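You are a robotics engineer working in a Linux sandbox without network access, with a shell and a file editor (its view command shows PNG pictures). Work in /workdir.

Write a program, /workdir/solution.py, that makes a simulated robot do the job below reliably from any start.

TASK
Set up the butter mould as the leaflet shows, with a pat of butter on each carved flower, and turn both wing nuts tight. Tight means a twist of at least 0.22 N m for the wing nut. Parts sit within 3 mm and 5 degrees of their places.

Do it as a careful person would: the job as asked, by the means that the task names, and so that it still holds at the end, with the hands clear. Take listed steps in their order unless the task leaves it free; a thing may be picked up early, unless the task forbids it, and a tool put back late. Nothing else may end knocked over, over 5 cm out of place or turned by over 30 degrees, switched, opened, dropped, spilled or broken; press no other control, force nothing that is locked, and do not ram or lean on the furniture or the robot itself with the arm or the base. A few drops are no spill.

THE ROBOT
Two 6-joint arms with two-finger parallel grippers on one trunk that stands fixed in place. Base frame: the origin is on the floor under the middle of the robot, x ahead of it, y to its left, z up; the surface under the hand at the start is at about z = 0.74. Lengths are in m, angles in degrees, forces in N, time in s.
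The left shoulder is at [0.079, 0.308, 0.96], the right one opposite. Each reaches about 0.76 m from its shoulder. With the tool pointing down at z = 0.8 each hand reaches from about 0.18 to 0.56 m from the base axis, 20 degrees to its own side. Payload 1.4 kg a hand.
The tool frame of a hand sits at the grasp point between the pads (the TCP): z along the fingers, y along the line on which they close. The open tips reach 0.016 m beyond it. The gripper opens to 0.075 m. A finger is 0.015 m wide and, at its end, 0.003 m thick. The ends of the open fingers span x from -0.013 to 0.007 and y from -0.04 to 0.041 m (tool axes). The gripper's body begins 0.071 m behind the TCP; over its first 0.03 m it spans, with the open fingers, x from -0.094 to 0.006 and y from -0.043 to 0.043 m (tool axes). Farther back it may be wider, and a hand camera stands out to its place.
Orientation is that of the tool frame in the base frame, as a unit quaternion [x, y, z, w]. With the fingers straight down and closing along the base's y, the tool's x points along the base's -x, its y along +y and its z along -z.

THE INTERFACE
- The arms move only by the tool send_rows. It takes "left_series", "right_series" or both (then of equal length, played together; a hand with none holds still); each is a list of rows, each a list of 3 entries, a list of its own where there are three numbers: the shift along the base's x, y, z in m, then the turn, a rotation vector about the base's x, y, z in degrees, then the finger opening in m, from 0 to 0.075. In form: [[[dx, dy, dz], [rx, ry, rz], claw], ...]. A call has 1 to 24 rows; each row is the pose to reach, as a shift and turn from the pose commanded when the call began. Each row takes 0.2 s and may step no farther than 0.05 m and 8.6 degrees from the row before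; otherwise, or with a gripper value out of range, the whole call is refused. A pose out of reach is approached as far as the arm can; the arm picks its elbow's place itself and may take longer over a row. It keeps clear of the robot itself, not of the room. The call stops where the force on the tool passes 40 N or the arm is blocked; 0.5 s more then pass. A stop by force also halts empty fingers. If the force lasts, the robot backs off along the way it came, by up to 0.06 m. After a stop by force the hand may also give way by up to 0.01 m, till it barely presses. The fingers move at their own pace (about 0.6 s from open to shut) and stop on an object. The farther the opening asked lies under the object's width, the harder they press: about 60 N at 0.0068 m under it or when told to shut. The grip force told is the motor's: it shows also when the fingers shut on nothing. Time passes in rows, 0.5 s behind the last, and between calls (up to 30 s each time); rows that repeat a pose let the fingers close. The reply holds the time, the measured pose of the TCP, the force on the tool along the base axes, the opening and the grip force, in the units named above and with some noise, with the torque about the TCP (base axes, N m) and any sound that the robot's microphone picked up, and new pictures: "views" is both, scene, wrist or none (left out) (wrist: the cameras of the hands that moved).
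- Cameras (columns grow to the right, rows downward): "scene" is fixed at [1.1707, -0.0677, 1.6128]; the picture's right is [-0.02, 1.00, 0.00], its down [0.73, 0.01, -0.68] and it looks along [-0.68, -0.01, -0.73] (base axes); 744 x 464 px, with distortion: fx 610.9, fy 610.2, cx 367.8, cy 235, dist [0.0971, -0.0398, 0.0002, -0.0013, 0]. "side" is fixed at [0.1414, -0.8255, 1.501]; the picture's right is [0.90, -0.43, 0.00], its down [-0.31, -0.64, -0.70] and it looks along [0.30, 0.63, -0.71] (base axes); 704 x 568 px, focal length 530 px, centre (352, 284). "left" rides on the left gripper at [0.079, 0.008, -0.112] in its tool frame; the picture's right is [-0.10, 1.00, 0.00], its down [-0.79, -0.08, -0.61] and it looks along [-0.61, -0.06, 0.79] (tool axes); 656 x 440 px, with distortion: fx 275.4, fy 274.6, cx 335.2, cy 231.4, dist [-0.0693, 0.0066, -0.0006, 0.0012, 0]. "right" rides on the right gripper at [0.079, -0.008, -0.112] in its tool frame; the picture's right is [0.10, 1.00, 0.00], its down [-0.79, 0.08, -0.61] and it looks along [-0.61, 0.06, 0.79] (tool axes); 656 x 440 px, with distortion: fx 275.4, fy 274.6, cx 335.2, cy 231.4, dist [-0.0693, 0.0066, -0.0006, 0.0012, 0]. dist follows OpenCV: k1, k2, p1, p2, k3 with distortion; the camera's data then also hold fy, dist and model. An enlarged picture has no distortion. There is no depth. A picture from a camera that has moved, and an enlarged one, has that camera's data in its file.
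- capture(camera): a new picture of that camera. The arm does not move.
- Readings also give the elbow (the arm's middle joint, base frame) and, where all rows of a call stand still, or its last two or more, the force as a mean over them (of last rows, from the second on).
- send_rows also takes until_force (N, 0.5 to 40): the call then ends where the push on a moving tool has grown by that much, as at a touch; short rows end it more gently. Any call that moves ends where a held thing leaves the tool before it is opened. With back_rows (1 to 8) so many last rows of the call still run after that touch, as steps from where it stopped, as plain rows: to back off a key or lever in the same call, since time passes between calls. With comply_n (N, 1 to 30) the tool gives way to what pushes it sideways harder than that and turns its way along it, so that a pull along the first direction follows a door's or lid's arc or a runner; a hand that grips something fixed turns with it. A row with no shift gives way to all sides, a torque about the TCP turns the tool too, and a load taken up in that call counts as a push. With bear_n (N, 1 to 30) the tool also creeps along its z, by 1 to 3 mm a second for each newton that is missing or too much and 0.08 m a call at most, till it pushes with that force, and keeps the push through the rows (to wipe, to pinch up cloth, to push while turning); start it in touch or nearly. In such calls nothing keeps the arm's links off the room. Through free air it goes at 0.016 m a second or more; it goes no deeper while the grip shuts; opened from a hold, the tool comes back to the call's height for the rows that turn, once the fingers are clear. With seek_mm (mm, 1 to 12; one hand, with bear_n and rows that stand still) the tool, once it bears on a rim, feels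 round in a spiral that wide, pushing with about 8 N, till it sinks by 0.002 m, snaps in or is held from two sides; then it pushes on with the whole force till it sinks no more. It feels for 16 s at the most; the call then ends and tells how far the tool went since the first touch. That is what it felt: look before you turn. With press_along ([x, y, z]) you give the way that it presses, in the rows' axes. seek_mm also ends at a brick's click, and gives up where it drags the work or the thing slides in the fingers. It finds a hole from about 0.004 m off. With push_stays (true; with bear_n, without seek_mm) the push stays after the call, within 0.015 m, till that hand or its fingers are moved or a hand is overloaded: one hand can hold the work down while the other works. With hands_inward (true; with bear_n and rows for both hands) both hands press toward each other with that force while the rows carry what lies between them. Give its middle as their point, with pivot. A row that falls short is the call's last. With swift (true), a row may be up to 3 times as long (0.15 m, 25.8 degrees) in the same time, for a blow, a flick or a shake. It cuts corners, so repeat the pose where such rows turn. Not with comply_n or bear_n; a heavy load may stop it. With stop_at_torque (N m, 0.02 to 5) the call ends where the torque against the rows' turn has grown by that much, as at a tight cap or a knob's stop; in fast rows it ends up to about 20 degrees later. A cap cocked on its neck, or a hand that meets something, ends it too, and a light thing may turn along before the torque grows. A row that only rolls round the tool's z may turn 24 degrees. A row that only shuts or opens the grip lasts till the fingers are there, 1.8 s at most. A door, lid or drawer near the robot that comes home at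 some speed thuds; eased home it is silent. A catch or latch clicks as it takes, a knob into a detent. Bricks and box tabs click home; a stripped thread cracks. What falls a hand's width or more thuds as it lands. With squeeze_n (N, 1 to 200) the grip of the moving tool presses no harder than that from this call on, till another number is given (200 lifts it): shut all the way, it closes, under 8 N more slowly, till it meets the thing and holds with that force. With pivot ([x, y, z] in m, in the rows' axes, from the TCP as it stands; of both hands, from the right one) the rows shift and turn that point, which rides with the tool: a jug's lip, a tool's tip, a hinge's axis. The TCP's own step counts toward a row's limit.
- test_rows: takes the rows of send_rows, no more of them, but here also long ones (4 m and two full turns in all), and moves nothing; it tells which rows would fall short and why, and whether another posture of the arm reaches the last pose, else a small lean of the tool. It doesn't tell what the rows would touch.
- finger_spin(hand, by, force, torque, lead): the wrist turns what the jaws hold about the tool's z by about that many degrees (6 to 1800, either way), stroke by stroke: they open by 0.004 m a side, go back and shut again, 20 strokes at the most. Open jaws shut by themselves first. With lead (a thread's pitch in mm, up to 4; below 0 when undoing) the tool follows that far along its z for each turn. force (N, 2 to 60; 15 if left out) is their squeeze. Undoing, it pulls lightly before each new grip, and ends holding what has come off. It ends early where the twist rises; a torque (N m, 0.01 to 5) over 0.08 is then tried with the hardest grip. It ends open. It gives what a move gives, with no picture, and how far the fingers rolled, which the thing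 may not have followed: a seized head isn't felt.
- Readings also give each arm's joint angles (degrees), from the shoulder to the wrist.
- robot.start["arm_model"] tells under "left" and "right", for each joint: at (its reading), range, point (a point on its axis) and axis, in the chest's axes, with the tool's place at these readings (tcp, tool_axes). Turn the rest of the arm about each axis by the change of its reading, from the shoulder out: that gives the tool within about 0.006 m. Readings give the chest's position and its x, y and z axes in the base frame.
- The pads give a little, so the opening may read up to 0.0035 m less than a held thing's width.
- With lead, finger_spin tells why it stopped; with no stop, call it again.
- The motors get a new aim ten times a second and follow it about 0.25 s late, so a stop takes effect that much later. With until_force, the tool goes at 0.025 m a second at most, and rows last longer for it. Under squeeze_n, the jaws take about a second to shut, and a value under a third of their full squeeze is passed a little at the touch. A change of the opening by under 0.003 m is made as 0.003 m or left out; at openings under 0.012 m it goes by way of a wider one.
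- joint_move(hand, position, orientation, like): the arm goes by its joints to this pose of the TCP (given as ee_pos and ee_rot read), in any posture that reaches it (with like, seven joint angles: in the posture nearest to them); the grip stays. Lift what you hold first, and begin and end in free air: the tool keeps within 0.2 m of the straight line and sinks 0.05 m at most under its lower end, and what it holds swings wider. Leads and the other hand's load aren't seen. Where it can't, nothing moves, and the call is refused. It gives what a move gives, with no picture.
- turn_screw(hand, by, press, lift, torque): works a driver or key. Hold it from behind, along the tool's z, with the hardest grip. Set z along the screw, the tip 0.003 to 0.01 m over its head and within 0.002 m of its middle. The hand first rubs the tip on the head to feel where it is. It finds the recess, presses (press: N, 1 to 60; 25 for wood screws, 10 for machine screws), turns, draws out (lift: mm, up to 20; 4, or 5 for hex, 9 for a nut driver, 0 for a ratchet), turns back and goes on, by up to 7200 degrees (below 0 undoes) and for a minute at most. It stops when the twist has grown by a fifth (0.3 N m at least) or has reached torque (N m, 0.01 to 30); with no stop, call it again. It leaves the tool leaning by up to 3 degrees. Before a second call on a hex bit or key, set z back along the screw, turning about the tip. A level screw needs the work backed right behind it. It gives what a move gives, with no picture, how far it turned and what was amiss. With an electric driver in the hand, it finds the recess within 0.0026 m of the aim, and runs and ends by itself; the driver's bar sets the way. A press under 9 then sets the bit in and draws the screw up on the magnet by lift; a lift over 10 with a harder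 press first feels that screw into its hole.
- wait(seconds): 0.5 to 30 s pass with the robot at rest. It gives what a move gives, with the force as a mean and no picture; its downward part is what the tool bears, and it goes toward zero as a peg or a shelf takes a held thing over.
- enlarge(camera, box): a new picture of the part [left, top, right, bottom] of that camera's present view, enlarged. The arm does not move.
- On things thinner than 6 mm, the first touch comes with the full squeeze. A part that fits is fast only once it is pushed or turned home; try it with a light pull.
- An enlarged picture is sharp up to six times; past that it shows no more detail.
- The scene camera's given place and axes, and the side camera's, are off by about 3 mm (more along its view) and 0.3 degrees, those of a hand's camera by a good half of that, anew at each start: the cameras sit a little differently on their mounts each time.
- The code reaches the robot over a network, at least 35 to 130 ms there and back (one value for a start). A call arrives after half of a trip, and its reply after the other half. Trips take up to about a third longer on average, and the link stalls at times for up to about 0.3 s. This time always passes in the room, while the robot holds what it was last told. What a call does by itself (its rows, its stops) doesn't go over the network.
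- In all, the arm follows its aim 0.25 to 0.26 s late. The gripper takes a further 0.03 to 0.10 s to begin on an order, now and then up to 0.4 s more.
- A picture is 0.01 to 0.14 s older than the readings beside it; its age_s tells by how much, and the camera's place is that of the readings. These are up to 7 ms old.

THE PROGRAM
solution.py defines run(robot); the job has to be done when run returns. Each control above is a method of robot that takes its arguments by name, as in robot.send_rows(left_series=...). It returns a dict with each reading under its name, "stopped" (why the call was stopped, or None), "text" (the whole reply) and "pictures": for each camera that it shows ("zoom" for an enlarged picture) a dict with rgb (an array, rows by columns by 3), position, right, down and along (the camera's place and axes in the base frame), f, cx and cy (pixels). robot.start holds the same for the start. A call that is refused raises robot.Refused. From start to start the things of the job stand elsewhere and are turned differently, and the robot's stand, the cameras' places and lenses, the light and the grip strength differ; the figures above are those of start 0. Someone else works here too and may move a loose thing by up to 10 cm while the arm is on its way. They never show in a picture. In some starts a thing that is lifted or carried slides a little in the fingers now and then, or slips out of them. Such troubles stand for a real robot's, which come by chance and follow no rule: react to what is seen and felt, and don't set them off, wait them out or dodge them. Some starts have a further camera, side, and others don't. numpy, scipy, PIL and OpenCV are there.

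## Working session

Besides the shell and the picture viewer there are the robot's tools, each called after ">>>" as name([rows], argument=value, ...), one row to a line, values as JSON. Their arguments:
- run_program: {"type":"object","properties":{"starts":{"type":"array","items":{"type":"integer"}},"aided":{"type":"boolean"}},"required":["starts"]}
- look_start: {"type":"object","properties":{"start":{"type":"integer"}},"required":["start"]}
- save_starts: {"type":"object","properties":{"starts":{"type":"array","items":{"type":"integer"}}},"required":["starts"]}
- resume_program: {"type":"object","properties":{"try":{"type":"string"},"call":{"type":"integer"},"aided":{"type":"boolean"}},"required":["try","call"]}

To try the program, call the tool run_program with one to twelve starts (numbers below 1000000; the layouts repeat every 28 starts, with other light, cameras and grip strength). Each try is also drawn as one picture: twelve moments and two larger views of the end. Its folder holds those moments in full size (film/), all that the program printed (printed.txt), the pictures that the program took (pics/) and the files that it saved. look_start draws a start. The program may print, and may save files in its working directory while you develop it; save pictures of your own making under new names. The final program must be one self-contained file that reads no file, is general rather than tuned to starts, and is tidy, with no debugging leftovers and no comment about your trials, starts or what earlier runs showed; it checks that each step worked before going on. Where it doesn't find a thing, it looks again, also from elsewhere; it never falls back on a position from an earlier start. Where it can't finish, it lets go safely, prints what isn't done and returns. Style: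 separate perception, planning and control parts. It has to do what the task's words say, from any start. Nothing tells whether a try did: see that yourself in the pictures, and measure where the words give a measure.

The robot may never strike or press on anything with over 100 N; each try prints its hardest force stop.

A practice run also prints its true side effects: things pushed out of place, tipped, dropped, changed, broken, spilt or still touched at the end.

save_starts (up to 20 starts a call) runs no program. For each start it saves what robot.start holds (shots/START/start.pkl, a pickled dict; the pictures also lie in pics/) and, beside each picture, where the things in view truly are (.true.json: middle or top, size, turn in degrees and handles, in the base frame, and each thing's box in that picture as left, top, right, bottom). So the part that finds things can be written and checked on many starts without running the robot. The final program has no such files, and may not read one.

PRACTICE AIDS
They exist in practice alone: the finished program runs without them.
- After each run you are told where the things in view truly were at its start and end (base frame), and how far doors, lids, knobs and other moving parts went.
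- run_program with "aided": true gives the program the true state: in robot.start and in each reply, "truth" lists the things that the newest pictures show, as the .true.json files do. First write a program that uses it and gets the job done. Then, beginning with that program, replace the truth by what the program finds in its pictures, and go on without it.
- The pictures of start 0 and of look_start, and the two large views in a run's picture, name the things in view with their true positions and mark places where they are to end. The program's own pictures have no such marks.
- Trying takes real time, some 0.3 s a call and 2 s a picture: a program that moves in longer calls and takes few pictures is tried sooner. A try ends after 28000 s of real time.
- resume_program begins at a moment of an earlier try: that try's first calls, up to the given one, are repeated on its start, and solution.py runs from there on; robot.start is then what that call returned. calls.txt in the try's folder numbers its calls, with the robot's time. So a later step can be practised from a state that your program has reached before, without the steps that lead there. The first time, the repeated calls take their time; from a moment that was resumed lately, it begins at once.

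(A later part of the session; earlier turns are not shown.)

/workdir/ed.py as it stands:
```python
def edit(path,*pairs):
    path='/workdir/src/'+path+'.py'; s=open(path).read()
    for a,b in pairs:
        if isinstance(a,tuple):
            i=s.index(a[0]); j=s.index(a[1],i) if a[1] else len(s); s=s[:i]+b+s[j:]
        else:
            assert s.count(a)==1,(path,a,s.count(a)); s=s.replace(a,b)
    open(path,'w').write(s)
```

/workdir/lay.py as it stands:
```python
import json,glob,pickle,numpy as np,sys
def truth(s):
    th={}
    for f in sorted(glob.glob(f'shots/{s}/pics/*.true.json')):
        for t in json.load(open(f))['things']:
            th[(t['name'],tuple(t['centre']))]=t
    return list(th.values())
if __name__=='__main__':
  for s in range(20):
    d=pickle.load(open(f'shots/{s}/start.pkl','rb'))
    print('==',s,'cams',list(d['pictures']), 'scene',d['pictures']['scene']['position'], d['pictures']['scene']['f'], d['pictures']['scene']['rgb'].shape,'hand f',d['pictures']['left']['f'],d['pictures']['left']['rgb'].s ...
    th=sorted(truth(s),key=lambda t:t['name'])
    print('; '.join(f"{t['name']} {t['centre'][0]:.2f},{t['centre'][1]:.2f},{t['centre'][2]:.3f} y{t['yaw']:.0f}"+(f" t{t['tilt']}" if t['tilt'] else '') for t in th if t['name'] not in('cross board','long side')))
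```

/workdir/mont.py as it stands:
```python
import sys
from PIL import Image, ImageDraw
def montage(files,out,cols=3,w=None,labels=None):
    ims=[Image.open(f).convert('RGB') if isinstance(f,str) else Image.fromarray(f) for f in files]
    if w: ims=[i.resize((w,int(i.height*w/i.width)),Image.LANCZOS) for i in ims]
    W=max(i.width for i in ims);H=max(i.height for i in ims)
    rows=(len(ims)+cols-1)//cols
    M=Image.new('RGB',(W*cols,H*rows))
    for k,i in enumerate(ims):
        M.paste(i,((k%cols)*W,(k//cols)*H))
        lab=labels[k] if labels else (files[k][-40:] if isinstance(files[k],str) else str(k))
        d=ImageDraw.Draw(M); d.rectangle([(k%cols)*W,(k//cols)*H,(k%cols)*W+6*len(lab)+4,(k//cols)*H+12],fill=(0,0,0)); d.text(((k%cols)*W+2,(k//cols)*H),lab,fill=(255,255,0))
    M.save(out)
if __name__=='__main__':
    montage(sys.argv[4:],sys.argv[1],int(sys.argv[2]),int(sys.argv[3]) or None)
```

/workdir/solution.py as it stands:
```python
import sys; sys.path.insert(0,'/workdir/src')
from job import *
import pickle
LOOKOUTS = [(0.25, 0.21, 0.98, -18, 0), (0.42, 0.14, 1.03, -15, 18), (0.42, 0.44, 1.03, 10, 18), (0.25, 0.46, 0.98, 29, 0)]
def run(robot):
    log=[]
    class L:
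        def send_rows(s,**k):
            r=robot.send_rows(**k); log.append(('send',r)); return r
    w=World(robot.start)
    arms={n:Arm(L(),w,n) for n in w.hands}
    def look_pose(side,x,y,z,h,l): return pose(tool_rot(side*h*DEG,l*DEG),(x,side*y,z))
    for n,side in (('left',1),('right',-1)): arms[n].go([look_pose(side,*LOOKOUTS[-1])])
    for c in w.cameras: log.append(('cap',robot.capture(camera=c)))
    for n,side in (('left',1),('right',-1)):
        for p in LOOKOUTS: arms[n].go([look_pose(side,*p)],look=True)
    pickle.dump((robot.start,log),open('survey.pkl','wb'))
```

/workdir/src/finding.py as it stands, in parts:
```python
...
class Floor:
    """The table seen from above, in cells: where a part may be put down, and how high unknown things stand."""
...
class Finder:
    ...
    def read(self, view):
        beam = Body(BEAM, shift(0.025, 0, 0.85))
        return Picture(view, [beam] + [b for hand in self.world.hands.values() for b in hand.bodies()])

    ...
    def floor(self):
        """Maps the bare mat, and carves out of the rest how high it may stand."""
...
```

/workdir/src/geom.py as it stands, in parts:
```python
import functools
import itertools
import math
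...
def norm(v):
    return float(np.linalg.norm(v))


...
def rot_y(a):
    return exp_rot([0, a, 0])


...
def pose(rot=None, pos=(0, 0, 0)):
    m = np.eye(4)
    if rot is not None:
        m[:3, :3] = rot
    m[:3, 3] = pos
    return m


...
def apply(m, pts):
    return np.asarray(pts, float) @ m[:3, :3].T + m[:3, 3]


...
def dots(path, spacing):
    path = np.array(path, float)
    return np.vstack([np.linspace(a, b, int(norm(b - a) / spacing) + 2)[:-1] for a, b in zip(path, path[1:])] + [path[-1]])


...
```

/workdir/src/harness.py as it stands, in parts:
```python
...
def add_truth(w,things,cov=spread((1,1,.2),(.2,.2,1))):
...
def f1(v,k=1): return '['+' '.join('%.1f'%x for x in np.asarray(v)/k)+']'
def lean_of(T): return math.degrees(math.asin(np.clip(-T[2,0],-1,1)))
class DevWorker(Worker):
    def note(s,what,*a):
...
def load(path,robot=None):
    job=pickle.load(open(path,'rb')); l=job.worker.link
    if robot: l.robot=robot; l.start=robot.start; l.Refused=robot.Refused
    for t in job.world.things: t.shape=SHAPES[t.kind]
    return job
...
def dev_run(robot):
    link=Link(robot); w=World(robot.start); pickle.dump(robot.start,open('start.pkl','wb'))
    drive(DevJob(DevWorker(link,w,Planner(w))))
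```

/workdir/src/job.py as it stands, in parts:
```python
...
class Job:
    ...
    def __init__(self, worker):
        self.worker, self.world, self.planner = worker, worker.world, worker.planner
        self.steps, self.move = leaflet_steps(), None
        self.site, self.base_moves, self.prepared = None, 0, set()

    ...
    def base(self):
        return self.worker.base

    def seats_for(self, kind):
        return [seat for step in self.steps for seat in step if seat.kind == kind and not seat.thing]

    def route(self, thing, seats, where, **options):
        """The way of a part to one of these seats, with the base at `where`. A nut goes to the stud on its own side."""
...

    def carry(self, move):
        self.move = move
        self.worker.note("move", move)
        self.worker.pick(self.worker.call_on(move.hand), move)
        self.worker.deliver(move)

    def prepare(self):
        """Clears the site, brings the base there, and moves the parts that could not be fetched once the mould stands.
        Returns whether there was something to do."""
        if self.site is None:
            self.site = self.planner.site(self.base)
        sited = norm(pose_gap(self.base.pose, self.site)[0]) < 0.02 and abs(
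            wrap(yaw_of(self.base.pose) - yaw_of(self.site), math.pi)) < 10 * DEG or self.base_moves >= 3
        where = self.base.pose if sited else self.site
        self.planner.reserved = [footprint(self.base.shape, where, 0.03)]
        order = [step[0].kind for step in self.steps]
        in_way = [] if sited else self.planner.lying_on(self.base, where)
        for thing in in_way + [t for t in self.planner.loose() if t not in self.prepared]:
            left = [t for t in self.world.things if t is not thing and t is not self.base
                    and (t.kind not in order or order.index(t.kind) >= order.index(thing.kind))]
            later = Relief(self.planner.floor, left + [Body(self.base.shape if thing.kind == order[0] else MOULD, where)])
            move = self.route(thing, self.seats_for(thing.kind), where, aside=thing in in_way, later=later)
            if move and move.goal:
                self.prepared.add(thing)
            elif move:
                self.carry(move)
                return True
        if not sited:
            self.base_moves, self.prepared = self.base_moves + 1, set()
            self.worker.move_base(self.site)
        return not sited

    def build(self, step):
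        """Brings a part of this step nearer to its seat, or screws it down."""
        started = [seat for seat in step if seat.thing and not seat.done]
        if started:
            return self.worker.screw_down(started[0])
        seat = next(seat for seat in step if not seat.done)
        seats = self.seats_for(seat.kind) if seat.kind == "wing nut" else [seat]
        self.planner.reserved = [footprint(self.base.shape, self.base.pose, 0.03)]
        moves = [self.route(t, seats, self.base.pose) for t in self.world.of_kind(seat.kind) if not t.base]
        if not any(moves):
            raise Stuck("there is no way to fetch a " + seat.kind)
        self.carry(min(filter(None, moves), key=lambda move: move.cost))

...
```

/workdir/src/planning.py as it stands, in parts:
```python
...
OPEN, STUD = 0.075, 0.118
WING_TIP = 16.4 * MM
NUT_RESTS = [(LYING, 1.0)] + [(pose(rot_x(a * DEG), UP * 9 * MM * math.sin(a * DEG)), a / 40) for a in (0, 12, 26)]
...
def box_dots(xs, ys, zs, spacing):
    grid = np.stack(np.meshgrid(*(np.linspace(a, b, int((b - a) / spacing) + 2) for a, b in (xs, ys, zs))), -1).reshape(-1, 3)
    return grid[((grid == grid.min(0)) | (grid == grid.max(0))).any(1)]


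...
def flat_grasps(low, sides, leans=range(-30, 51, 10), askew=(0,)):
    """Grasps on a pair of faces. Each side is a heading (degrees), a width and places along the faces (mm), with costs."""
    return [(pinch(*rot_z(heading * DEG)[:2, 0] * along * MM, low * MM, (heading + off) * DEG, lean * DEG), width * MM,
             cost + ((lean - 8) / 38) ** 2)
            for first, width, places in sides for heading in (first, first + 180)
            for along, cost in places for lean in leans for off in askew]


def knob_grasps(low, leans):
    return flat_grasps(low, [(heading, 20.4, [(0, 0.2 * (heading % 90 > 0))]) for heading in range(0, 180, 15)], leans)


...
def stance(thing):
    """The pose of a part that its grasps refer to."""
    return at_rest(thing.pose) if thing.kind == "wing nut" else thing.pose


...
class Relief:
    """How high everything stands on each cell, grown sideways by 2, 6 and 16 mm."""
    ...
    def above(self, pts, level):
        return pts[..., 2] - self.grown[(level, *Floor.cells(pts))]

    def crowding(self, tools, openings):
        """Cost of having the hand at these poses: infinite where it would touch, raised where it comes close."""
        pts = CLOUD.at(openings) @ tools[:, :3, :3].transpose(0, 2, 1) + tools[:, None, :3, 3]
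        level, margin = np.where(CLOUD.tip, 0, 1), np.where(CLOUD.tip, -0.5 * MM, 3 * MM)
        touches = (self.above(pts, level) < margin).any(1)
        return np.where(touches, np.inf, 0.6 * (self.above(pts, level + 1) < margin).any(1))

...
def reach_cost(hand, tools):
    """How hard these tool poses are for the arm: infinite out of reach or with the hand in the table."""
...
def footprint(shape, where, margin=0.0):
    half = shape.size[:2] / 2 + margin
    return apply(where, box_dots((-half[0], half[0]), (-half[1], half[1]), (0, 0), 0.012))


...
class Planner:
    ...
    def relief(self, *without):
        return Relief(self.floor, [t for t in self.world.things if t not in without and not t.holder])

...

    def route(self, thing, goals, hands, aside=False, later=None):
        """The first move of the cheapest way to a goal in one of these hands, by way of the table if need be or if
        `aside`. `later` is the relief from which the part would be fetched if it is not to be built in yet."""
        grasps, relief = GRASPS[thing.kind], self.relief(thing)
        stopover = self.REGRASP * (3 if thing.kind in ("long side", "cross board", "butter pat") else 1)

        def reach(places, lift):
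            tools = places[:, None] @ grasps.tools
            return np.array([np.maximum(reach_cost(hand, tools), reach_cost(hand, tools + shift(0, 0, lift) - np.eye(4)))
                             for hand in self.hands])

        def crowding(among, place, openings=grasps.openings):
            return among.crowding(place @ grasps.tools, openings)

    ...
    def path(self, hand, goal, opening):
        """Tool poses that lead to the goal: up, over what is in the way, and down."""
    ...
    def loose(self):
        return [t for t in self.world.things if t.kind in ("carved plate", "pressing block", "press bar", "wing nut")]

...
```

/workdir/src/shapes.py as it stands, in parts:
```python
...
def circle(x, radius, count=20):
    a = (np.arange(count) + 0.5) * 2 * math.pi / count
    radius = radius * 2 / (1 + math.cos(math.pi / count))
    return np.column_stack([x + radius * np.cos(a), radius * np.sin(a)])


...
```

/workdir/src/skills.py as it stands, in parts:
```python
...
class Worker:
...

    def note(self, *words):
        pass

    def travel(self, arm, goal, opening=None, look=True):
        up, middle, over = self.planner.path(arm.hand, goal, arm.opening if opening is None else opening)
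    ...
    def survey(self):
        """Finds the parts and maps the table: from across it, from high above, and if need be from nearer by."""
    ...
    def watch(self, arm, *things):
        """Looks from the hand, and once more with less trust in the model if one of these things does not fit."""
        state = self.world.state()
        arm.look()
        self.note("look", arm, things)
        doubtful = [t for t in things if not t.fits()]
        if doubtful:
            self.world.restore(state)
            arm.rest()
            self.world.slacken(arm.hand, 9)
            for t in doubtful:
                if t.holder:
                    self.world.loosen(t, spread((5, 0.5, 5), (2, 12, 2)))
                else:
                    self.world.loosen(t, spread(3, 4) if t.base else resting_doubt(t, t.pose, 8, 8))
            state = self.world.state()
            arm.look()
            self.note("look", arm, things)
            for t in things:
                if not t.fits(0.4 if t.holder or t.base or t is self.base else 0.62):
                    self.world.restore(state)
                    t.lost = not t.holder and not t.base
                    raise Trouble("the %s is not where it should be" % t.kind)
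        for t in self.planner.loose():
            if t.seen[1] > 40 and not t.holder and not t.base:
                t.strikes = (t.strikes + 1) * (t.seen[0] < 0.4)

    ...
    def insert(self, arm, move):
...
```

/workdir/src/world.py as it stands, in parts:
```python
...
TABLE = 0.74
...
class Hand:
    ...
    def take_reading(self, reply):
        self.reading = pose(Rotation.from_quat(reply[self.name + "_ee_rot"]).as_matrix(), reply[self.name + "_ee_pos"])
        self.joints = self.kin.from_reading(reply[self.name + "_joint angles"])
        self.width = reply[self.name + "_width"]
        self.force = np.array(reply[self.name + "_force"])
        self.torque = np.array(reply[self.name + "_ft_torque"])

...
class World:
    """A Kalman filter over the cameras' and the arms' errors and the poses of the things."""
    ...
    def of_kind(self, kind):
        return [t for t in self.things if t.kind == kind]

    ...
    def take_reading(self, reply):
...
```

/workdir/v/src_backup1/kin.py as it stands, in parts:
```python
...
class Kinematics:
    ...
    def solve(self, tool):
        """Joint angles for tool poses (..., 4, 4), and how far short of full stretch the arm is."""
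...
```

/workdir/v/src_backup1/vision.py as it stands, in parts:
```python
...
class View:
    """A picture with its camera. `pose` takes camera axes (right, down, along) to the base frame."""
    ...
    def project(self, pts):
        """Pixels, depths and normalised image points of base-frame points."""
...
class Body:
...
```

View /workdir/v/m.png

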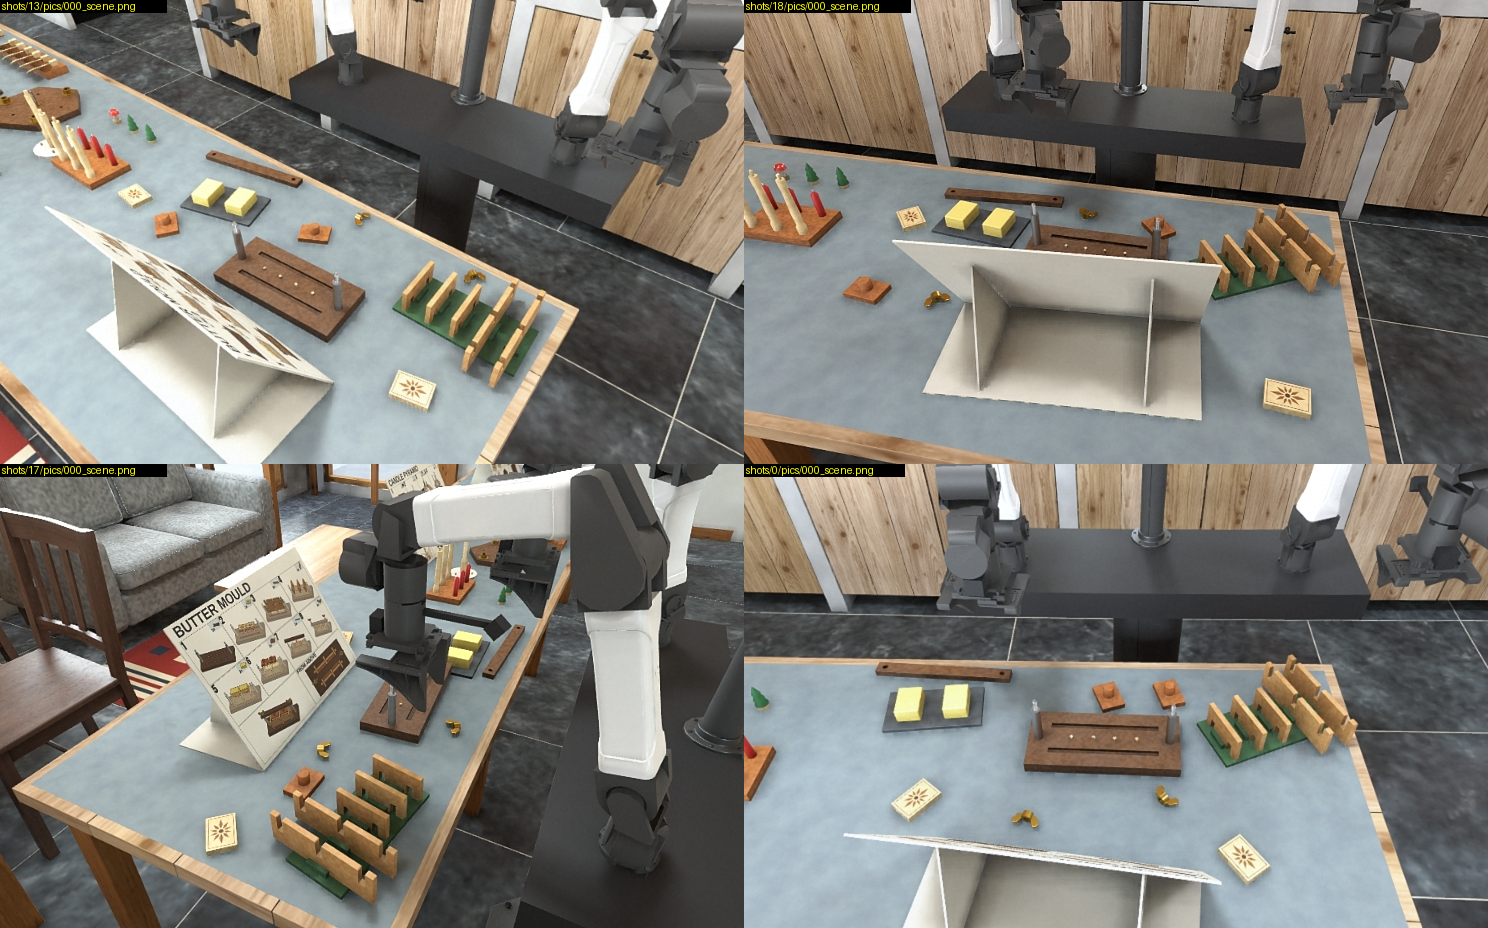

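```bash
cd /workdir; cat > /tmp/cam.py <<'EOF'
import sys; sys.path.insert(0,'/workdir/src')
from harness import *
w,fl=pickle.load(open('v/w17.pkl','rb')); st=pickle.load(open('runs/038_start17/survey.pkl','rb'))[0]
w.take_reading(st); v=View(st['pictures']['scene']); v.pose=w.cameras['scene'].pose; h=w.hands['left']
k=5; im=cv2.resize(v.rgb,None,fx=k,fy=k,interpolation=cv2.INTER_CUBIC)
P=v.project(apply(h.tool,CLOUD.at(OPEN)))[0]
for p in P: cv2.circle(im,tuple(((p+.5)*k).astype(int).tolist()),2,(255,0,255),-1)
c=v.project(h.pose[:3,3])[0]; cv2.circle(im,tuple(((c+.5)*k).astype(int).tolist()),4,(0,255,0),-1)
lo=((P.min(0)-15)*k).astype(int); hi=((P.max(0)+15)*k).astype(int)
cv2.imwrite('v/m.png',im[lo[1]:hi[1],lo[0]:hi[0],::-1])
EOF
python /tmp/cam.py
```

```text
(no output)
```

View /workdir/v/m.png

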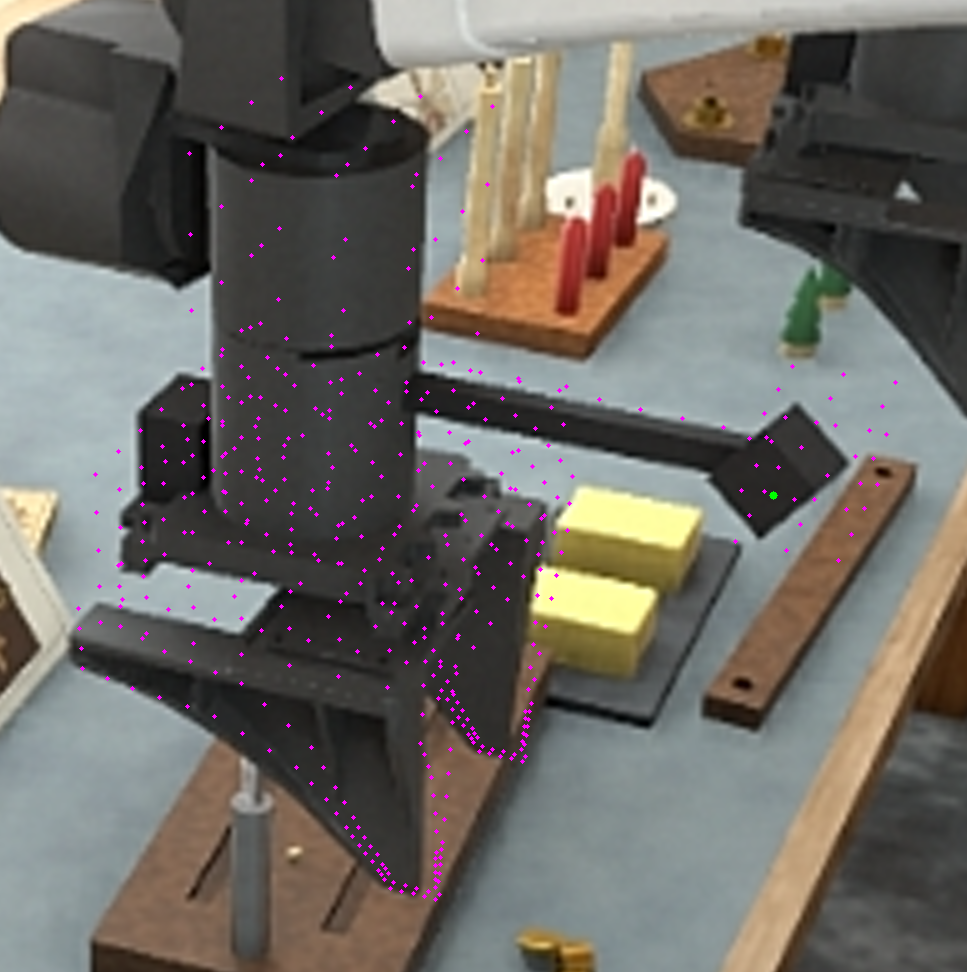

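```bash
cd /workdir; python - <<'EOF'
from ed import edit
edit('planning',
('''        body = np.vstack([box_dots((-94, 7), (-50, 50), (-105, -58), 15), box_dots((-74, -14), (-30, 30), (-190, -105), 22),
                          box_dots((74, 100), (-22, 22), (-135, -106), 15), dots([(-14, 0, -130), (74, 0, -125)], 12)])
''','''        camera = apply(pose(rot_y(-37.6 * DEG), (79, 0, -112)), box_dots((-11, 11), (-20, 20), (-22, 0), 12))
        body = np.vstack([box_dots((-94, 7), (-50, 50), (-105, -58), 15), box_dots((-74, -14), (-30, 30), (-190, -105), 22),
                          camera, dots([(-14, 0, -120), (74, 0, -120)], 12)])
'''),
('''(30, 40, 47, 51))
                     + flat_grasps(2, [(0, 46, [(-19, 1.6)])], (20, 30, 40, 47, 51), (-20, 20))],''','''(15, 22, 28, 34, 41, 48, 54))
                     + flat_grasps(2, [(0, 46, [(-19, 1.6)])], (15, 25, 33, 41, 48, 54), (-20, 20))],'''),
("knob_grasps(17, [57])","knob_grasps(16, [58])"))
EOF
(python t_plan.py 0 13 17 18 11 > /tmp/a.txt 2>&1 &) ; python t_plan.py w13 w17 w18 w16 > /tmp/b.txt 2>&1; sleep 8; cat /tmp/a.txt /tmp/b.txt
```

```text
0 ~prl(20,0.0) ~prr(9,0.0) ~wir_!(35,0.2) ~wir(-19,0.0) ~wir_(29,0.1) ~wir(-9,0.0) BASE [320.0 -30.0] -90 (0.073, 'gap 102', '0s') .caL47:5.3 ............6s
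13 ~prr(20,0.0) ~wir(-9,0.2) ~wil_(15,0.0) ~wil(-29,0.0) BASE [440.0 15.0] -90 (0.0, 'gap 107', '0s') caR40:1.5 caL29:3.5 ........prR40:0.8 ...4s
17 ~wir_(15,0.0) ~wil(40,0.0) ~wir(40,0.1) BASE [410.0 15.0] 90 (0.023, 'gap 91', '0s') caL20:3.1 caR47:5.5 ...........wiL0:2.9 5s
18 ~prr(29,0.0) ~wil(40,0.0) ~wir_(40,1.2) ~wir(-19,0.0) BASE [425.0 45.0] -80 (0.0, 'gap 103', '0s') .FAIL there is no way to fetch a carved plate 6s
11 ~wil(-9,0.0) ~wir(48,0.0) BASE [410.0 15.0] -80 (0.0, 'gap 87', '0s') .FAIL there is no way to fetch a carved plate 7s
w13 ~prr(19,0.0) ~wir(-9,0.3) ~wil_(15,0.0) ~wil(-29,0.0) BASE [455.0 15.0] 90 (0.0, 'gap 107', '0s') caR40:1.5 caL29:3.4 ........prR40:0.9 ...5s
w17 ~wir_(29,0.0) ~wil(40,0.0) ~wir(-9,0.0) BASE [410.0 15.0] 90 (0.023, 'gap 91', '0s') caL20:2.7 FAIL there is no way to fetch a carved plate 5s
w18 ~wil(40,0.0) ~prr(30,0.0) ~wir_(48,0.1) ~wir(-9,0.0) BASE [365.0 90.0] 90 (0.0, 'gap 96', '0s') ~cal!(53,1.2) .caR20:1.4 ........prR40:1.0 ...8s
w16 ~wir(40,0.0) ~wir(-9,0.0) BASE [380.0 -60.0] 90 (0.0, 'gap 91', '0s') .....crL29:0.7 ....prR58:2.8 ...5s
```

```bash
cd /workdir; cat > /tmp/dbg.py <<'EOF'
import sys; sys.path[:0]=['/workdir/src','/workdir']
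from harness import *
from lay import truth
for a in sys.argv[1:]:
    if a[0]=='w': w,fl=pickle.load(open(f'v/{a}.pkl','rb')); [setattr(t,'lost',False) for t in w.things]
    else: s=int(a); st=pickle.load(open(f'shots/{s}/start.pkl','rb')); w=World(st); fl=add_truth(w,truth(s))
    P=Planner(w); P.floor=fl; G=GRASPS['carved plate']
    t=max(w.of_kind('carved plate'),key=lambda t:min(norm(t.centre-h.kin.foot) for h in P.hands)); h=min(P.hands,key=lambda h:norm(t.centre-h.kin.foot))
    T=t.pose@G.tools; q,sp=h.kin.solve(T); rc=reach_cost(h,T); cr=P.relief(t).crowding(T,G.openings)
    print(a,f1(t.centre,MM),h.name,f1(h.kin.foot,MM))
    for i in np.argsort(-sp)[:7]: print('  lean %.0f w%.0f rough %d spare %.0f reach %.1f crowd %.1f'%(lean_of(T[i]),G.widths[i]/MM,G.rough[i],sp[i]/MM,rc[i],cr[i]),f1(q[i],DEG))
EOF
python /tmp/dbg.py 11 18 w17 0
```

```text
11 [764.0 214.0 746.0] left [60.0 300.0 960.0]
  lean 54 w46 rough 1 spare 21 reach 0.6 crowd inf [-7.4 77.1 32.7 16.3 -0.5 0.4]
  lean 54 w46 rough 1 spare 16 reach 0.9 crowd 0.6 [-11.5 78.9 28.4 21.2 18.8 -14.3]
  lean 48 w46 rough 1 spare 2 reach inf crowd inf [-7.4 86.7 8.8 36.5 -0.5 0.4]
  lean 48 w46 rough 1 spare -3 reach inf crowd 0.0 [-10.9 90.7 0.0 43.6 16.8 -15.8]
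  lean 47 w46 rough 0 spare -10 reach inf crowd 0.0 [-10.7 90.5 0.0 44.8 16.4 -15.9]
  lean 47 w46 rough 0 spare -17 reach inf crowd 0.0 [-10.4 90.5 0.0 44.8 16.2 -15.7]
  lean 54 w46 rough 1 spare -19 reach inf crowd inf [-14.5 91.7 0.0 44.8 35.9 -31.8]
18 [764.0 393.0 746.0] left [60.0 300.0 960.0]
  lean 54 w66 rough 1 spare 13 reach 1.1 crowd 0.0 [10.1 80.3 25.7 20.8 -11.4 8.4]
  lean 48 w66 rough 1 spare -6 reach inf crowd 0.0 [9.8 90.9 0.0 42.0 -10.2 9.3]
  lean 47 w66 rough 0 spare -13 reach inf crowd 0.0 [9.6 90.6 0.0 43.2 -9.9 9.4]
  lean -30 w66 rough 0 spare -16 reach inf crowd 0.0 [10.0 91.5 0.0 59.2 -6.9 -167.9]
  lean 47 w66 rough 0 spare -24 reach inf crowd 0.0 [9.4 90.6 0.0 43.2 -9.7 9.2]
  lean -30 w66 rough 0 spare -27 reach inf crowd 0.0 [9.7 91.5 0.0 59.2 -6.8 -168.1]
  lean 41 w66 rough 1 spare -31 reach inf crowd 0.0 [9.3 89.0 0.0 50.8 -8.7 10.1]
w17 [741.7 -191.8 746.0] right [60.0 -300.0 960.0]
  lean 54 w66 rough 1 spare 35 reach 0.1 crowd inf [7.1 72.4 42.5 11.5 8.0 -5.9]
  lean 48 w66 rough 1 spare 16 reach 0.9 crowd inf [7.4 77.0 28.6 26.7 7.1 -6.5]
  lean 47 w66 rough 0 spare 9 reach 1.4 crowd inf [7.5 80.5 21.0 31.9 6.9 -6.6]
  lean -30 w66 rough 0 spare 6 reach inf crowd 0.0 [7.3 83.0 17.7 49.6 4.8 171.5]
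  lean 47 w66 rough 0 spare -2 reach inf crowd 0.6 [7.7 90.7 0.0 42.6 6.8 -6.5]
  lean -30 w66 rough 0 spare -5 reach inf crowd 0.0 [7.4 91.6 0.0 58.7 4.8 171.6]
  lean 41 w66 rough 1 spare -9 reach inf crowd 0.6 [7.7 89.0 0.0 50.3 6.1 -7.1]
0 [692.0 129.0 746.0] left [59.9 299.9 960.1]
  lean 54 w46 rough 1 spare 42 reach 0.0 crowd 0.6 [-23.0 69.7 46.3 17.0 30.6 -25.5]
  lean 54 w66 rough 1 spare 28 reach 0.3 crowd 0.0 [-6.6 73.4 37.9 25.8 -36.5 32.6]
  lean 48 w46 rough 1 spare 25 reach 0.4 crowd 0.6 [-22.0 72.9 35.8 30.2 27.2 -27.6]
  lean 48 w66 rough 1 spare 12 reach 1.1 crowd 0.0 [-7.7 77.6 25.3 39.6 -32.5 35.0]
  lean 47 w66 rough 0 spare 7 reach 1.6 crowd 0.0 [-8.2 80.4 19.1 43.7 -31.6 35.0]
  lean 41 w46 rough 1 spare 3 reach 1.9 crowd 0.0 [-20.9 82.2 12.8 50.1 23.2 -29.5]
  lean -30 w66 rough 0 spare 0 reach inf crowd 0.0 [-7.1 89.3 3.7 65.5 -21.4 -137.2]
```

```bash
cd /workdir; python - <<'EOF'
from ed import edit
edit('planning',
("for yaw in range(0, 360 if nut else 180, 20)","for yaw in range(0, 360, 20)"))
EOF
cat > t_map.py <<'EOF'
import sys; sys.path[:0]=['/workdir/src','/workdir']
from harness import *
def relief_image(P,clouds=(),k=3,box=((.1,.95),(-.7,.7))):
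    R=P.relief(); h=np.clip((R.heights-TABLE)/.15,0,1); im=np.zeros((*Floor.SIZE,3),np.uint8); im[P.floor.usable]=(90,60,30); m=h>0; im[m]=cv2.applyColorMap(np.uint8(h*255),cv2.COLORMAP_JET)[m]
    im=cv2.resize(im,None,fx=k,fy=k,interpolation=cv2.INTER_NEAREST)
    for pts in clouds:
        bad=R.above(pts,1)<3*MM
        for p,b in zip(pts,bad):
            c=(p[:2]-Floor.CORNER)/Floor.CELL*k+k/2; cv2.circle(im,(int(c[1]),int(c[0])),1,(255,0,255) if b else (255,255,255),-1)
    (a,b),(c,d)=[((np.array(v)-o)/Floor.CELL*k).astype(int) for v,o in zip(box,Floor.CORNER)]
    return im[a:b,c:d]
if __name__=='__main__':
    w,fl=pickle.load(open('v/w17.pkl','rb')); P=Planner(w); P.floor=fl; G=GRASPS['carved plate']
    t=max(w.of_kind('carved plate'),key=lambda t:min(norm(t.centre-h.kin.foot) for h in P.hands)); h=min(P.hands,key=lambda h:norm(t.centre-h.kin.foot))
    T=t.pose@G.tools; i=np.argmax(h.kin.solve(T)[1])
    cv2.imwrite('v/m.png',relief_image(P,[apply(T[i],CLOUD.at(OPEN))],3,((.35,.95),(-.55,.3))))
    st,log=pickle.load(open('runs/038_start17/survey.pkl','rb')); ims=[r['pictures']['right']['rgb'] for k,r in log if 'right' in r['pictures']]
    cv2.imwrite('v/m2.png',np.hstack(ims[1:3])[...,::-1])
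EOF
python t_map.py; python t_plan.py 11 18 0; python mont.py v/m3.png 1 1100 v/m.png v/m2.png
```

```text
11 ~wil(-9,0.0) ~wir(48,0.0) BASE [410.0 15.0] -80 (0.0, 'gap 87', '0s') ~cal!(54,0.9) .caL29:1.7 ........prR40:0.7 ...4s
18 ~prr(29,0.0) ~wil(40,0.0) ~wir_(40,1.2) ~wir(-19,0.0) BASE [425.0 45.0] -80 (0.0, 'gap 103', '0s') ~cal!(54,1.1) ..........prR40:0.9 ...6s
0 ~prl(20,0.0) ~prr(9,0.0) ~wir_!(35,0.2) ~wir(-19,0.0) ~wir_(29,0.1) ~wir(-9,0.0) BASE [320.0 -30.0] -90 (0.073, 'gap 102', '0s') .caL47:5.3 ............6s
```

View /workdir/v/m3.png

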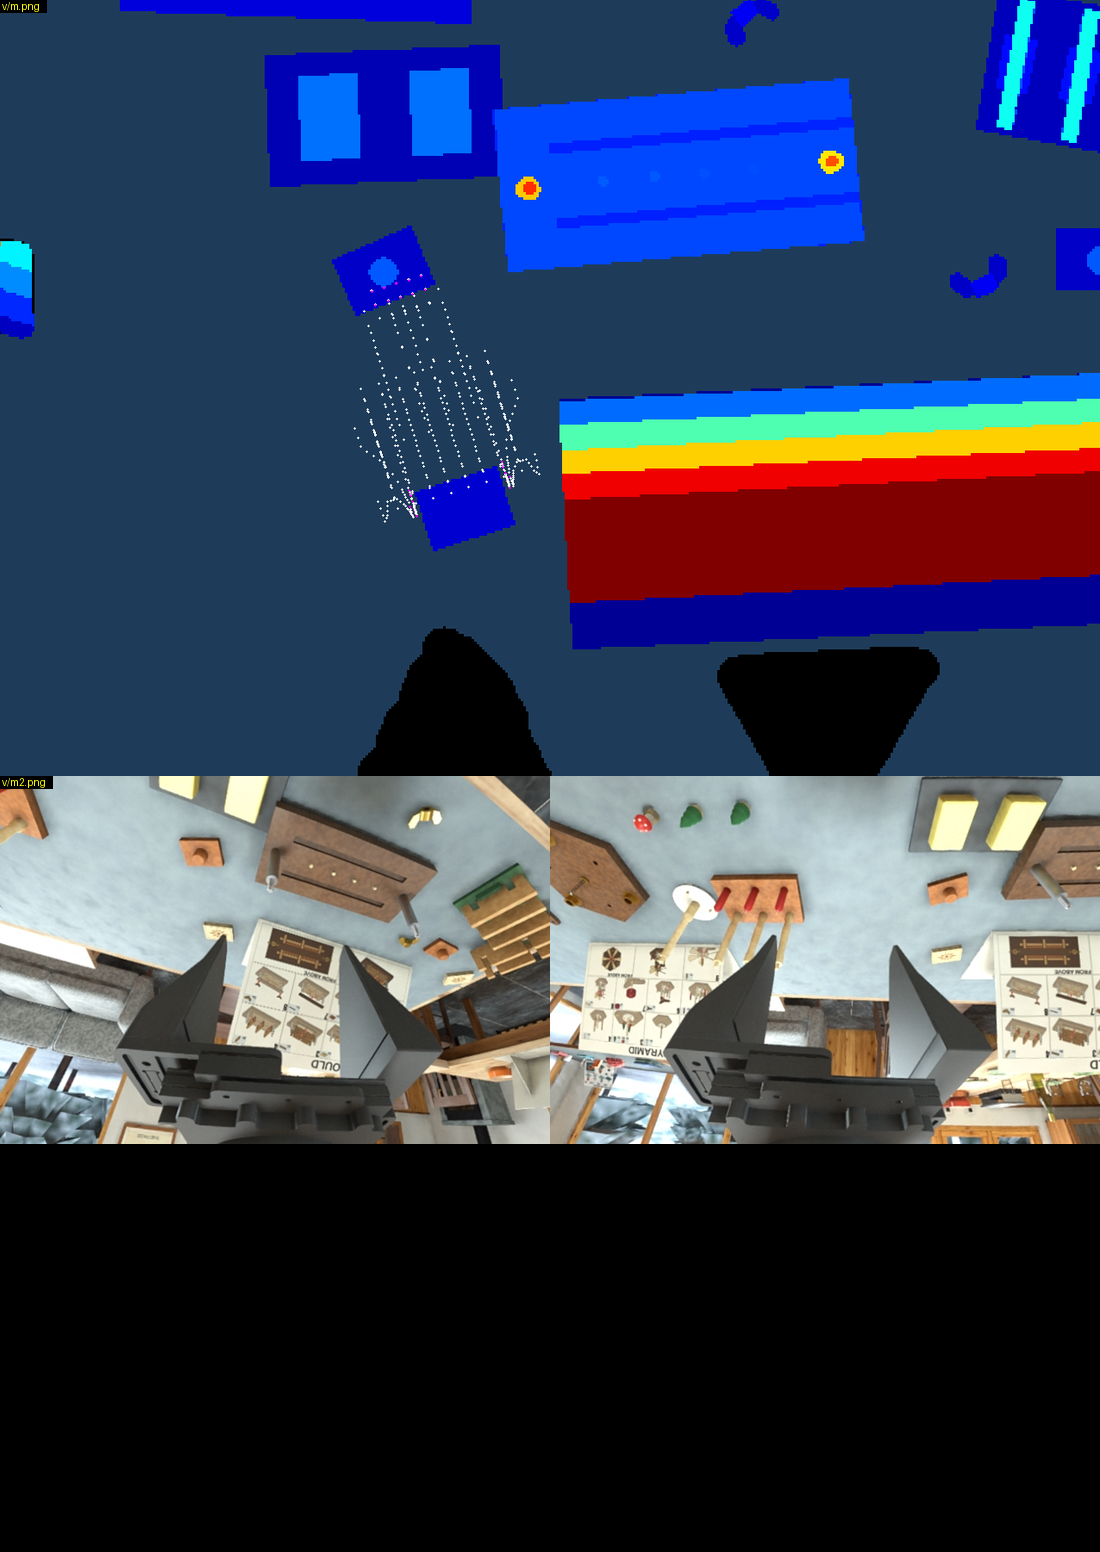

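```bash
cd /workdir; python - <<'EOF'
from ed import edit
edit('planning',
('''    def route(self, thing, goals, hands, aside=False, later=None):''','''    def route(self, thing, goals, hands, aside=False, later=None, without=None):'''),
('''GRASPS[thing.kind], self.relief(thing)
        stopover''','''GRASPS[thing.kind], self.relief(thing, without)
        stopover'''),
('''if t.kind in ("carved plate", "pressing block", "press bar", "wing nut")]''','''if t.kind in SMALL_PARTS and not t.base]'''),
('''WING_TIP =''','''SMALL_PARTS = ("carved plate", "pressing block", "press bar", "wing nut")
WING_TIP ='''))
edit('skills',("if t.seen[1] > 40 and not t.holder and not t.base:","if t.seen[1] > 40 and not t.holder:"))
edit('job',
("self.site, self.base_moves, self.prepared = None, 0, set()","self.site, self.base_moves, self.prepared, self.corridors = None, 0, set(), {}"),
('''    def carry(self, move):''','''    def route_in_turn(self, thing, where, aside=False):
        """The way of a part to its seat, with all built in by then that the leaflet has before it."""
        order = [step[0].kind for step in self.steps]
        left = [t for t in self.world.things if t is not thing and t is not self.base
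                and (t.kind not in order or order.index(t.kind) >= order.index(thing.kind))]
        later = Relief(self.planner.floor, left + [Body(self.base.shape if thing.kind == order[0] else MOULD, where)])
        return self.route(thing, self.seats_for(thing.kind), where, aside=aside, later=later)

    def keep_clear(self, where):
        self.planner.reserved = [footprint(self.base.shape, where, 0.03)] + [
            corridor for thing, corridor in self.corridors.items() if not thing.base]

    def unblock(self, thing, seats):
        """The move that takes another part out of the way of the hand that is to fetch this one, or None."""
        others = sorted((t for t in self.planner.loose() if t is not thing), key=lambda t: norm(t.centre - thing.centre))
        for other in others[:4]:
            move = self.route(thing, seats, self.base.pose, without=other)
            if move:
                self.corridors[thing] = apply(stance(thing) @ move.tool, CLOUD.hull * 1.2)
                self.keep_clear(self.base.pose)
                return self.route_in_turn(other, self.base.pose, aside=True)
        return None

    def carry(self, move):'''),
('''        self.planner.reserved = [footprint(self.base.shape, where, 0.03)]
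        order = [step[0].kind for step in self.steps]
''','''        self.keep_clear(where)
'''),
(('''            left = [t for t in self.world.things if t is not thing and t is not self.base
                    and''','''            if move and move.goal:'''),'''            move = self.route_in_turn(thing, where, aside=thing in in_way)
'''),
(('''        self.planner.reserved = [footprint(self.base.shape, self.base.pose, 0.03)]''','''        if not any(moves):'''),'''        self.keep_clear(self.base.pose)
        parts = [t for t in self.world.of_kind(seat.kind) if not t.base]
        moves = [self.route(t, seats, self.base.pose) for t in parts]
        if not any(moves):
            moves = [self.unblock(t, seats) for t in parts]
'''))
EOF
python t_plan.py w17
cat > build.py <<'EOF'
"""Joins src/*.py into one self-contained solution.py."""
import re,sys
parts=[]; imports=[]
for name in "geom kin shapes vision world finding planning control skills job".split():
    s=open(f'/workdir/src/{name}.py').read()
    s=re.sub(r'^from \w+ import \*\n','',s,flags=re.M)
    imports+=re.findall(r'^(?:import|from) .*$',s,flags=re.M)
    s=re.sub(r'^(?:import|from) .*\n','',s,flags=re.M)
    s=re.sub(r'^ *self\.(worker\.)?note\(.*\n','',s,flags=re.M)
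    s=s.replace('    def note(self, *words):\n        pass\n\n','')
    parts.append(s.strip('\n'))
std=sorted(i for i in set(imports) if i.split()[1] in('functools','itertools','math'))
rest=sorted((i for i in set(imports) if i not in std),key=lambda i:(i.startswith('from'),i))
head=open('/workdir/src/head.txt').read()
open(sys.argv[1] if len(sys.argv)>1 else '/workdir/solution.py','w').write(head+'\n'.join(std)+'\n\n'+'\n'.join(rest)+'\n\n'+'\n\n\n'.join(parts)+'\n')
EOF
cat > src/head.txt <<'EOF'
"""Sets up the butter mould as its leaflet shows and turns both wing nuts tight.

Perception fits edge models of the parts to the pictures and keeps them, with the errors of the arms and cameras, in
one Kalman filter. Planning chooses grasps, stopovers and paths from that model. Control moves the arms by true poses
and checks each step by eye and by feel. The job follows the leaflet and plans anew after any trouble.
"""
EOF
cat > dev_solution.py <<'EOF'
import sys; sys.path.insert(0,'/workdir/src')
from harness import *
def run(robot): dev_run(robot)
EOF
python build.py /tmp/built.py && python -c "import sys; sys.path.insert(0,'/tmp'); import built" && wc /tmp/built.py; cp dev_solution.py solution.py; df -h /workdir | tail -1; du -sh runs
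```

```text
w17 ~wir_(29,0.0) ~wil(40,0.0) ~wir(-9,0.0) BASE [410.0 15.0] 90 (0.023, 'gap 91', '0s') caL20:2.7 ~prr(20,0.0) caR47:5.1 ............10s
  2493  15062 123733 /tmp/built.py
/dev/vda        252G  5.0G   77G   7% /
3.0G	runs
```

>>> run_program(starts=[0,5,11,17], aided=true)

```text
start 0: the program ran to its end; ended at 1404 s after 563 calls; force stops 0; side effects: none; picture: runs/039_start0/film.png
truly, at the start (base frame, m): mould base middle [0.47, -0.093, 0.8], turned -92.0 degrees; long side middle [0.372, 0.305, 0.776], turned 24.0 degrees; long side middle [0.393, 0.259, 0.776], turned 24.0 degrees; cross board middle [0.413, 0.213, 0.773], turned 24.0 degrees; cross board middle [0.434, 0.168, 0.773], turned 24.0 degrees; cross board middle [0.454, 0.122, 0.773], turned 24.0 degrees; carved plate middle [0.692, 0.129, 0.746], turned -144.0 degrees; butter pat middle [0.379, -0.377, 0.762], turned 6.0 degrees; pressing block middle [0.338, 0.031, 0.756], turned 16.0 degrees; carved plate middle [0.592, -0.404, 0.746], turned 141.0 degrees; butter pat middle [0.388, -0.462, 0.762], turned 6.0 degrees; pressing block middle [0.347, -0.088, 0.756], turned -159.0 degrees; press bar middle [0.286, -0.421, 0.747], turned -93.0 degrees; wing nut middle [0.582, 0.013, 0.749], turned -137.0 degrees; wing nut middle [0.629, -0.217, 0.749], turned 76.0 degrees; butter slate middle [0.383, -0.419, 0.744], turned -84.0 degrees
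truly, at the end (base frame, m): mould base middle [0.36, -0.092, 0.8], turned -92.0 degrees; long side middle [0.388, -0.094, 0.786], turned -92.0 degrees; long side middle [0.33, -0.092, 0.786], turned -92.0 degrees; cross board middle [0.359, -0.093, 0.789], turned -2.0 degrees; cross board middle [0.362, -0.015, 0.789], turned -2.0 degrees; cross board middle [0.356, -0.171, 0.789], turned -2.0 degrees; carved plate middle [0.358, -0.131, 0.77], turned -92.0 degrees; butter pat middle [0.357, -0.134, 0.79], turned 87.0 degrees; pressing block middle [0.36, -0.055, 0.82], turned -93.0 degrees; carved plate middle [0.361, -0.054, 0.77], turned -93.0 degrees; butter pat middle [0.359, -0.056, 0.79], turned 87.0 degrees; pressing block middle [0.357, -0.132, 0.82], turned -92.0 degrees; press bar middle [0.359, -0.093, 0.844], turned 88.0 degrees; wing nut middle [0.364, 0.025, 0.862], turned 41.0 degrees; wing nut middle [0.355, -0.21, 0.862], turned 87.0 degrees; butter slate middle [0.383, -0.419, 0.744], turned -84.0 degrees
calls 563 troubles 3 [] The mould is set up and both wing nuts are tight.

start 5: the program ran to its end; ended at 1710 s after 741 calls; force stops 0; side effects: none; picture: runs/039_start5/film.png
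truly, at the start (base frame, m): mould base middle [0.484, 0.091, 0.8], turned 94.0 degrees; long side middle [0.318, 0.461, 0.776], turned 2.0 degrees; long side middle [0.319, 0.411, 0.776], turned 2.0 degrees; cross board middle [0.321, 0.361, 0.773], turned 2.0 degrees; cross board middle [0.322, 0.311, 0.773], turned 2.0 degrees; cross board middle [0.323, 0.261, 0.773], turned 2.0 degrees; carved plate middle [0.561, 0.337, 0.746], turned -38.0 degrees; butter pat middle [0.367, -0.197, 0.762], turned -15.0 degrees; pressing block middle [0.439, 0.351, 0.756], turned -147.0 degrees; carved plate middle [0.383, -0.386, 0.746], turned -179.0 degrees; butter pat middle [0.344, -0.28, 0.762], turned -15.0 degrees; pressing block middle [0.529, -0.284, 0.756], turned -74.0 degrees; press bar middle [0.237, -0.256, 0.747], turned -83.0 degrees; wing nut middle [0.466, -0.122, 0.749], turned -59.0 degrees; wing nut middle [0.229, 0.045, 0.749], turned -133.0 degrees; butter slate middle [0.355, -0.239, 0.744], turned -105.0 degrees
truly, at the end (base frame, m): mould base middle [0.359, 0.044, 0.8], turned 90.0 degrees; long side middle [0.387, 0.044, 0.786], turned -90.0 degrees; long side middle [0.329, 0.044, 0.786], turned -90.0 degrees; cross board middle [0.358, 0.044, 0.789], turned 0.0 degrees; cross board middle [0.358, -0.034, 0.789], turned 0.0 degrees; cross board middle [0.358, 0.122, 0.789], turned 0.0 degrees; carved plate middle [0.359, 0.083, 0.77], turned -90.0 degrees; butter pat middle [0.358, 0.004, 0.79], turned 90.0 degrees; pressing block middle [0.359, 0.004, 0.82], turned -90.0 degrees; carved plate middle [0.358, 0.005, 0.77], turned -90.0 degrees; butter pat middle [0.358, 0.085, 0.79], turned 90.0 degrees; pressing block middle [0.358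, 0.084, 0.82], turned -90.0 degrees; press bar middle [0.358, 0.043, 0.844], turned -90.0 degrees; wing nut middle [0.358, -0.074, 0.862], turned 115.0 degrees; wing nut middle [0.359, 0.162, 0.862], turned -128.0 degrees; board stand middle [0.321, 0.361, 0.75], turned -88.0 degrees
calls 741 troubles 22 [] The mould is set up and both wing nuts are tight.

start 11: the program ran to its end; ended at 1753 s after 773 calls; force stops 0; side effects: none; picture: runs/039_start11/film.png
truly, at the start (base frame, m): mould base middle [0.597, -0.018, 0.8], turned -87.0 degrees; long side middle [0.411, 0.427, 0.776], turned 3.0 degrees; long side middle [0.413, 0.377, 0.776], turned 3.0 degrees; cross board middle [0.415, 0.327, 0.773], turned 3.0 degrees; cross board middle [0.418, 0.277, 0.773], turned 3.0 degrees; cross board middle [0.42, 0.227, 0.773], turned 3.0 degrees; carved plate middle [0.764, 0.214, 0.746], turned 12.0 degrees; butter pat middle [0.497, -0.246, 0.762], turned -1.0 degrees; pressing block middle [0.594, 0.239, 0.756], turned -105.0 degrees; carved plate middle [0.426, -0.463, 0.746], turned 98.0 degrees; butter pat middle [0.495, -0.332, 0.762], turned -1.0 degrees; pressing block middle [0.628, -0.463, 0.756], turned -46.0 degrees; press bar middle [0.32, -0.24, 0.747], turned -90.0 degrees; wing nut middle [0.413, 0.097, 0.749], turned 52.0 degrees; wing nut middle [0.466, 0.035, 0.749], turned 3.0 degrees; butter slate middle [0.496, -0.289, 0.744], turned -91.0 degrees
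truly, at the end (base frame, m): mould base middle [0.433, 0.016, 0.8], turned -87.0 degrees; long side middle [0.461, 0.017, 0.786], turned -87.0 degrees; long side middle [0.404, 0.014, 0.786], turned -87.0 degrees; cross board middle [0.433, 0.015, 0.789], turned 3.0 degrees; cross board middle [0.436, -0.062, 0.789], turned 3.0 degrees; cross board middle [0.429, 0.093, 0.789], turned 3.0 degrees; carved plate middle [0.431, 0.054, 0.77], turned -87.0 degrees; pressing block middle [0.434, -0.024, 0.82], turned -87.0 degrees; butter pat middle [0.432, 0.054, 0.79], turned 93.0 degrees; pressing block middle [0.43, 0.054, 0.82], turned 93.0 degrees; press bar middle [0.432, 0.015, 0.844], turned -87.0 degrees; wing nut middle [0.427, 0.133, 0.862], turned 1.0 degrees; wing nut middle [0.438, -0.102, 0.862], turned -76.0 degrees; board stand middle [0.415, 0.327, 0.75], turned -87.0 degrees; little fir middle [0.43, -0.64, 0.767], turned -90.0 degrees; little fir middle [0.43, -0.715, 0.767], turned -90.0 degrees
calls 773 troubles 5 [] The mould is set up and both wing nuts are tight.

start 17: the program ran to its end; ended at 1172 s after 452 calls; force stops 0; side effects: none; picture: runs/039_start17/film.png
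truly, at the start (base frame, m): mould base middle [0.488, -0.025, 0.803], turned 95.0 degrees; long side middle [0.439, 0.432, 0.776], turned -10.0 degrees; long side middle [0.431, 0.383, 0.776], turned -10.0 degrees; cross board middle [0.422, 0.333, 0.773], turned -10.0 degrees; cross board middle [0.413, 0.284, 0.773], turned -10.0 degrees; cross board middle [0.404, 0.235, 0.773], turned -10.0 degrees; carved plate middle [0.615, 0.448, 0.746], turned -49.0 degrees; butter pat middle [0.439, -0.209, 0.762], turned 2.0 degrees; pressing block middle [0.555, 0.299, 0.756], turned -91.0 degrees; carved plate middle [0.746, -0.19, 0.746], turned -73.0 degrees; butter pat middle [0.443, -0.295, 0.762], turned 2.0 degrees; pressing block middle [0.562, -0.254, 0.756], turned -67.0 degrees; press bar middle [0.351, -0.32, 0.747], turned 87.0 degrees; wing nut middle [0.569, 0.207, 0.749], turned -65.0 degrees; wing nut middle [0.368, 0.029, 0.749], turned 128.0 degrees; board stand middle [0.422, 0.333, 0.75], turned -100.0 degrees
truly, at the end (base frame, m): mould base middle [0.402, 0.014, 0.8], turned 93.0 degrees; long side middle [0.431, 0.015, 0.786], turned -87.0 degrees; long side middle [0.373, 0.012, 0.786], turned -87.0 degrees; cross board middle [0.402, 0.013, 0.789], turned 3.0 degrees; cross board middle [0.406, -0.065, 0.789], turned 3.0 degrees; cross board middle [0.397, 0.091, 0.789], turned 3.0 degrees; carved plate middle [0.404, -0.025, 0.77], turned -87.0 degrees; butter pat middle [0.403, -0.027, 0.79], turned 94.0 degrees; pressing block middle [0.404, -0.026, 0.82], turned -87.0 degrees; butter pat middle [0.401, 0.051, 0.79], turned 93.0 degrees; pressing block middle [0.4, 0.051, 0.82], turned -87.0 degrees; press bar middle [0.401,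 0.013, 0.844], turned 93.0 degrees; wing nut middle [0.395, 0.132, 0.862], turned 151.0 degrees; wing nut middle [0.408, -0.104, 0.862], turned -71.0 degrees; board stand middle [0.422, 0.333, 0.75], turned -100.0 degrees; little fir middle [0.43, -0.59, 0.767], turned -90.0 degrees
calls 452 troubles 0 [] The mould is set up and both wing nuts are tight.
```

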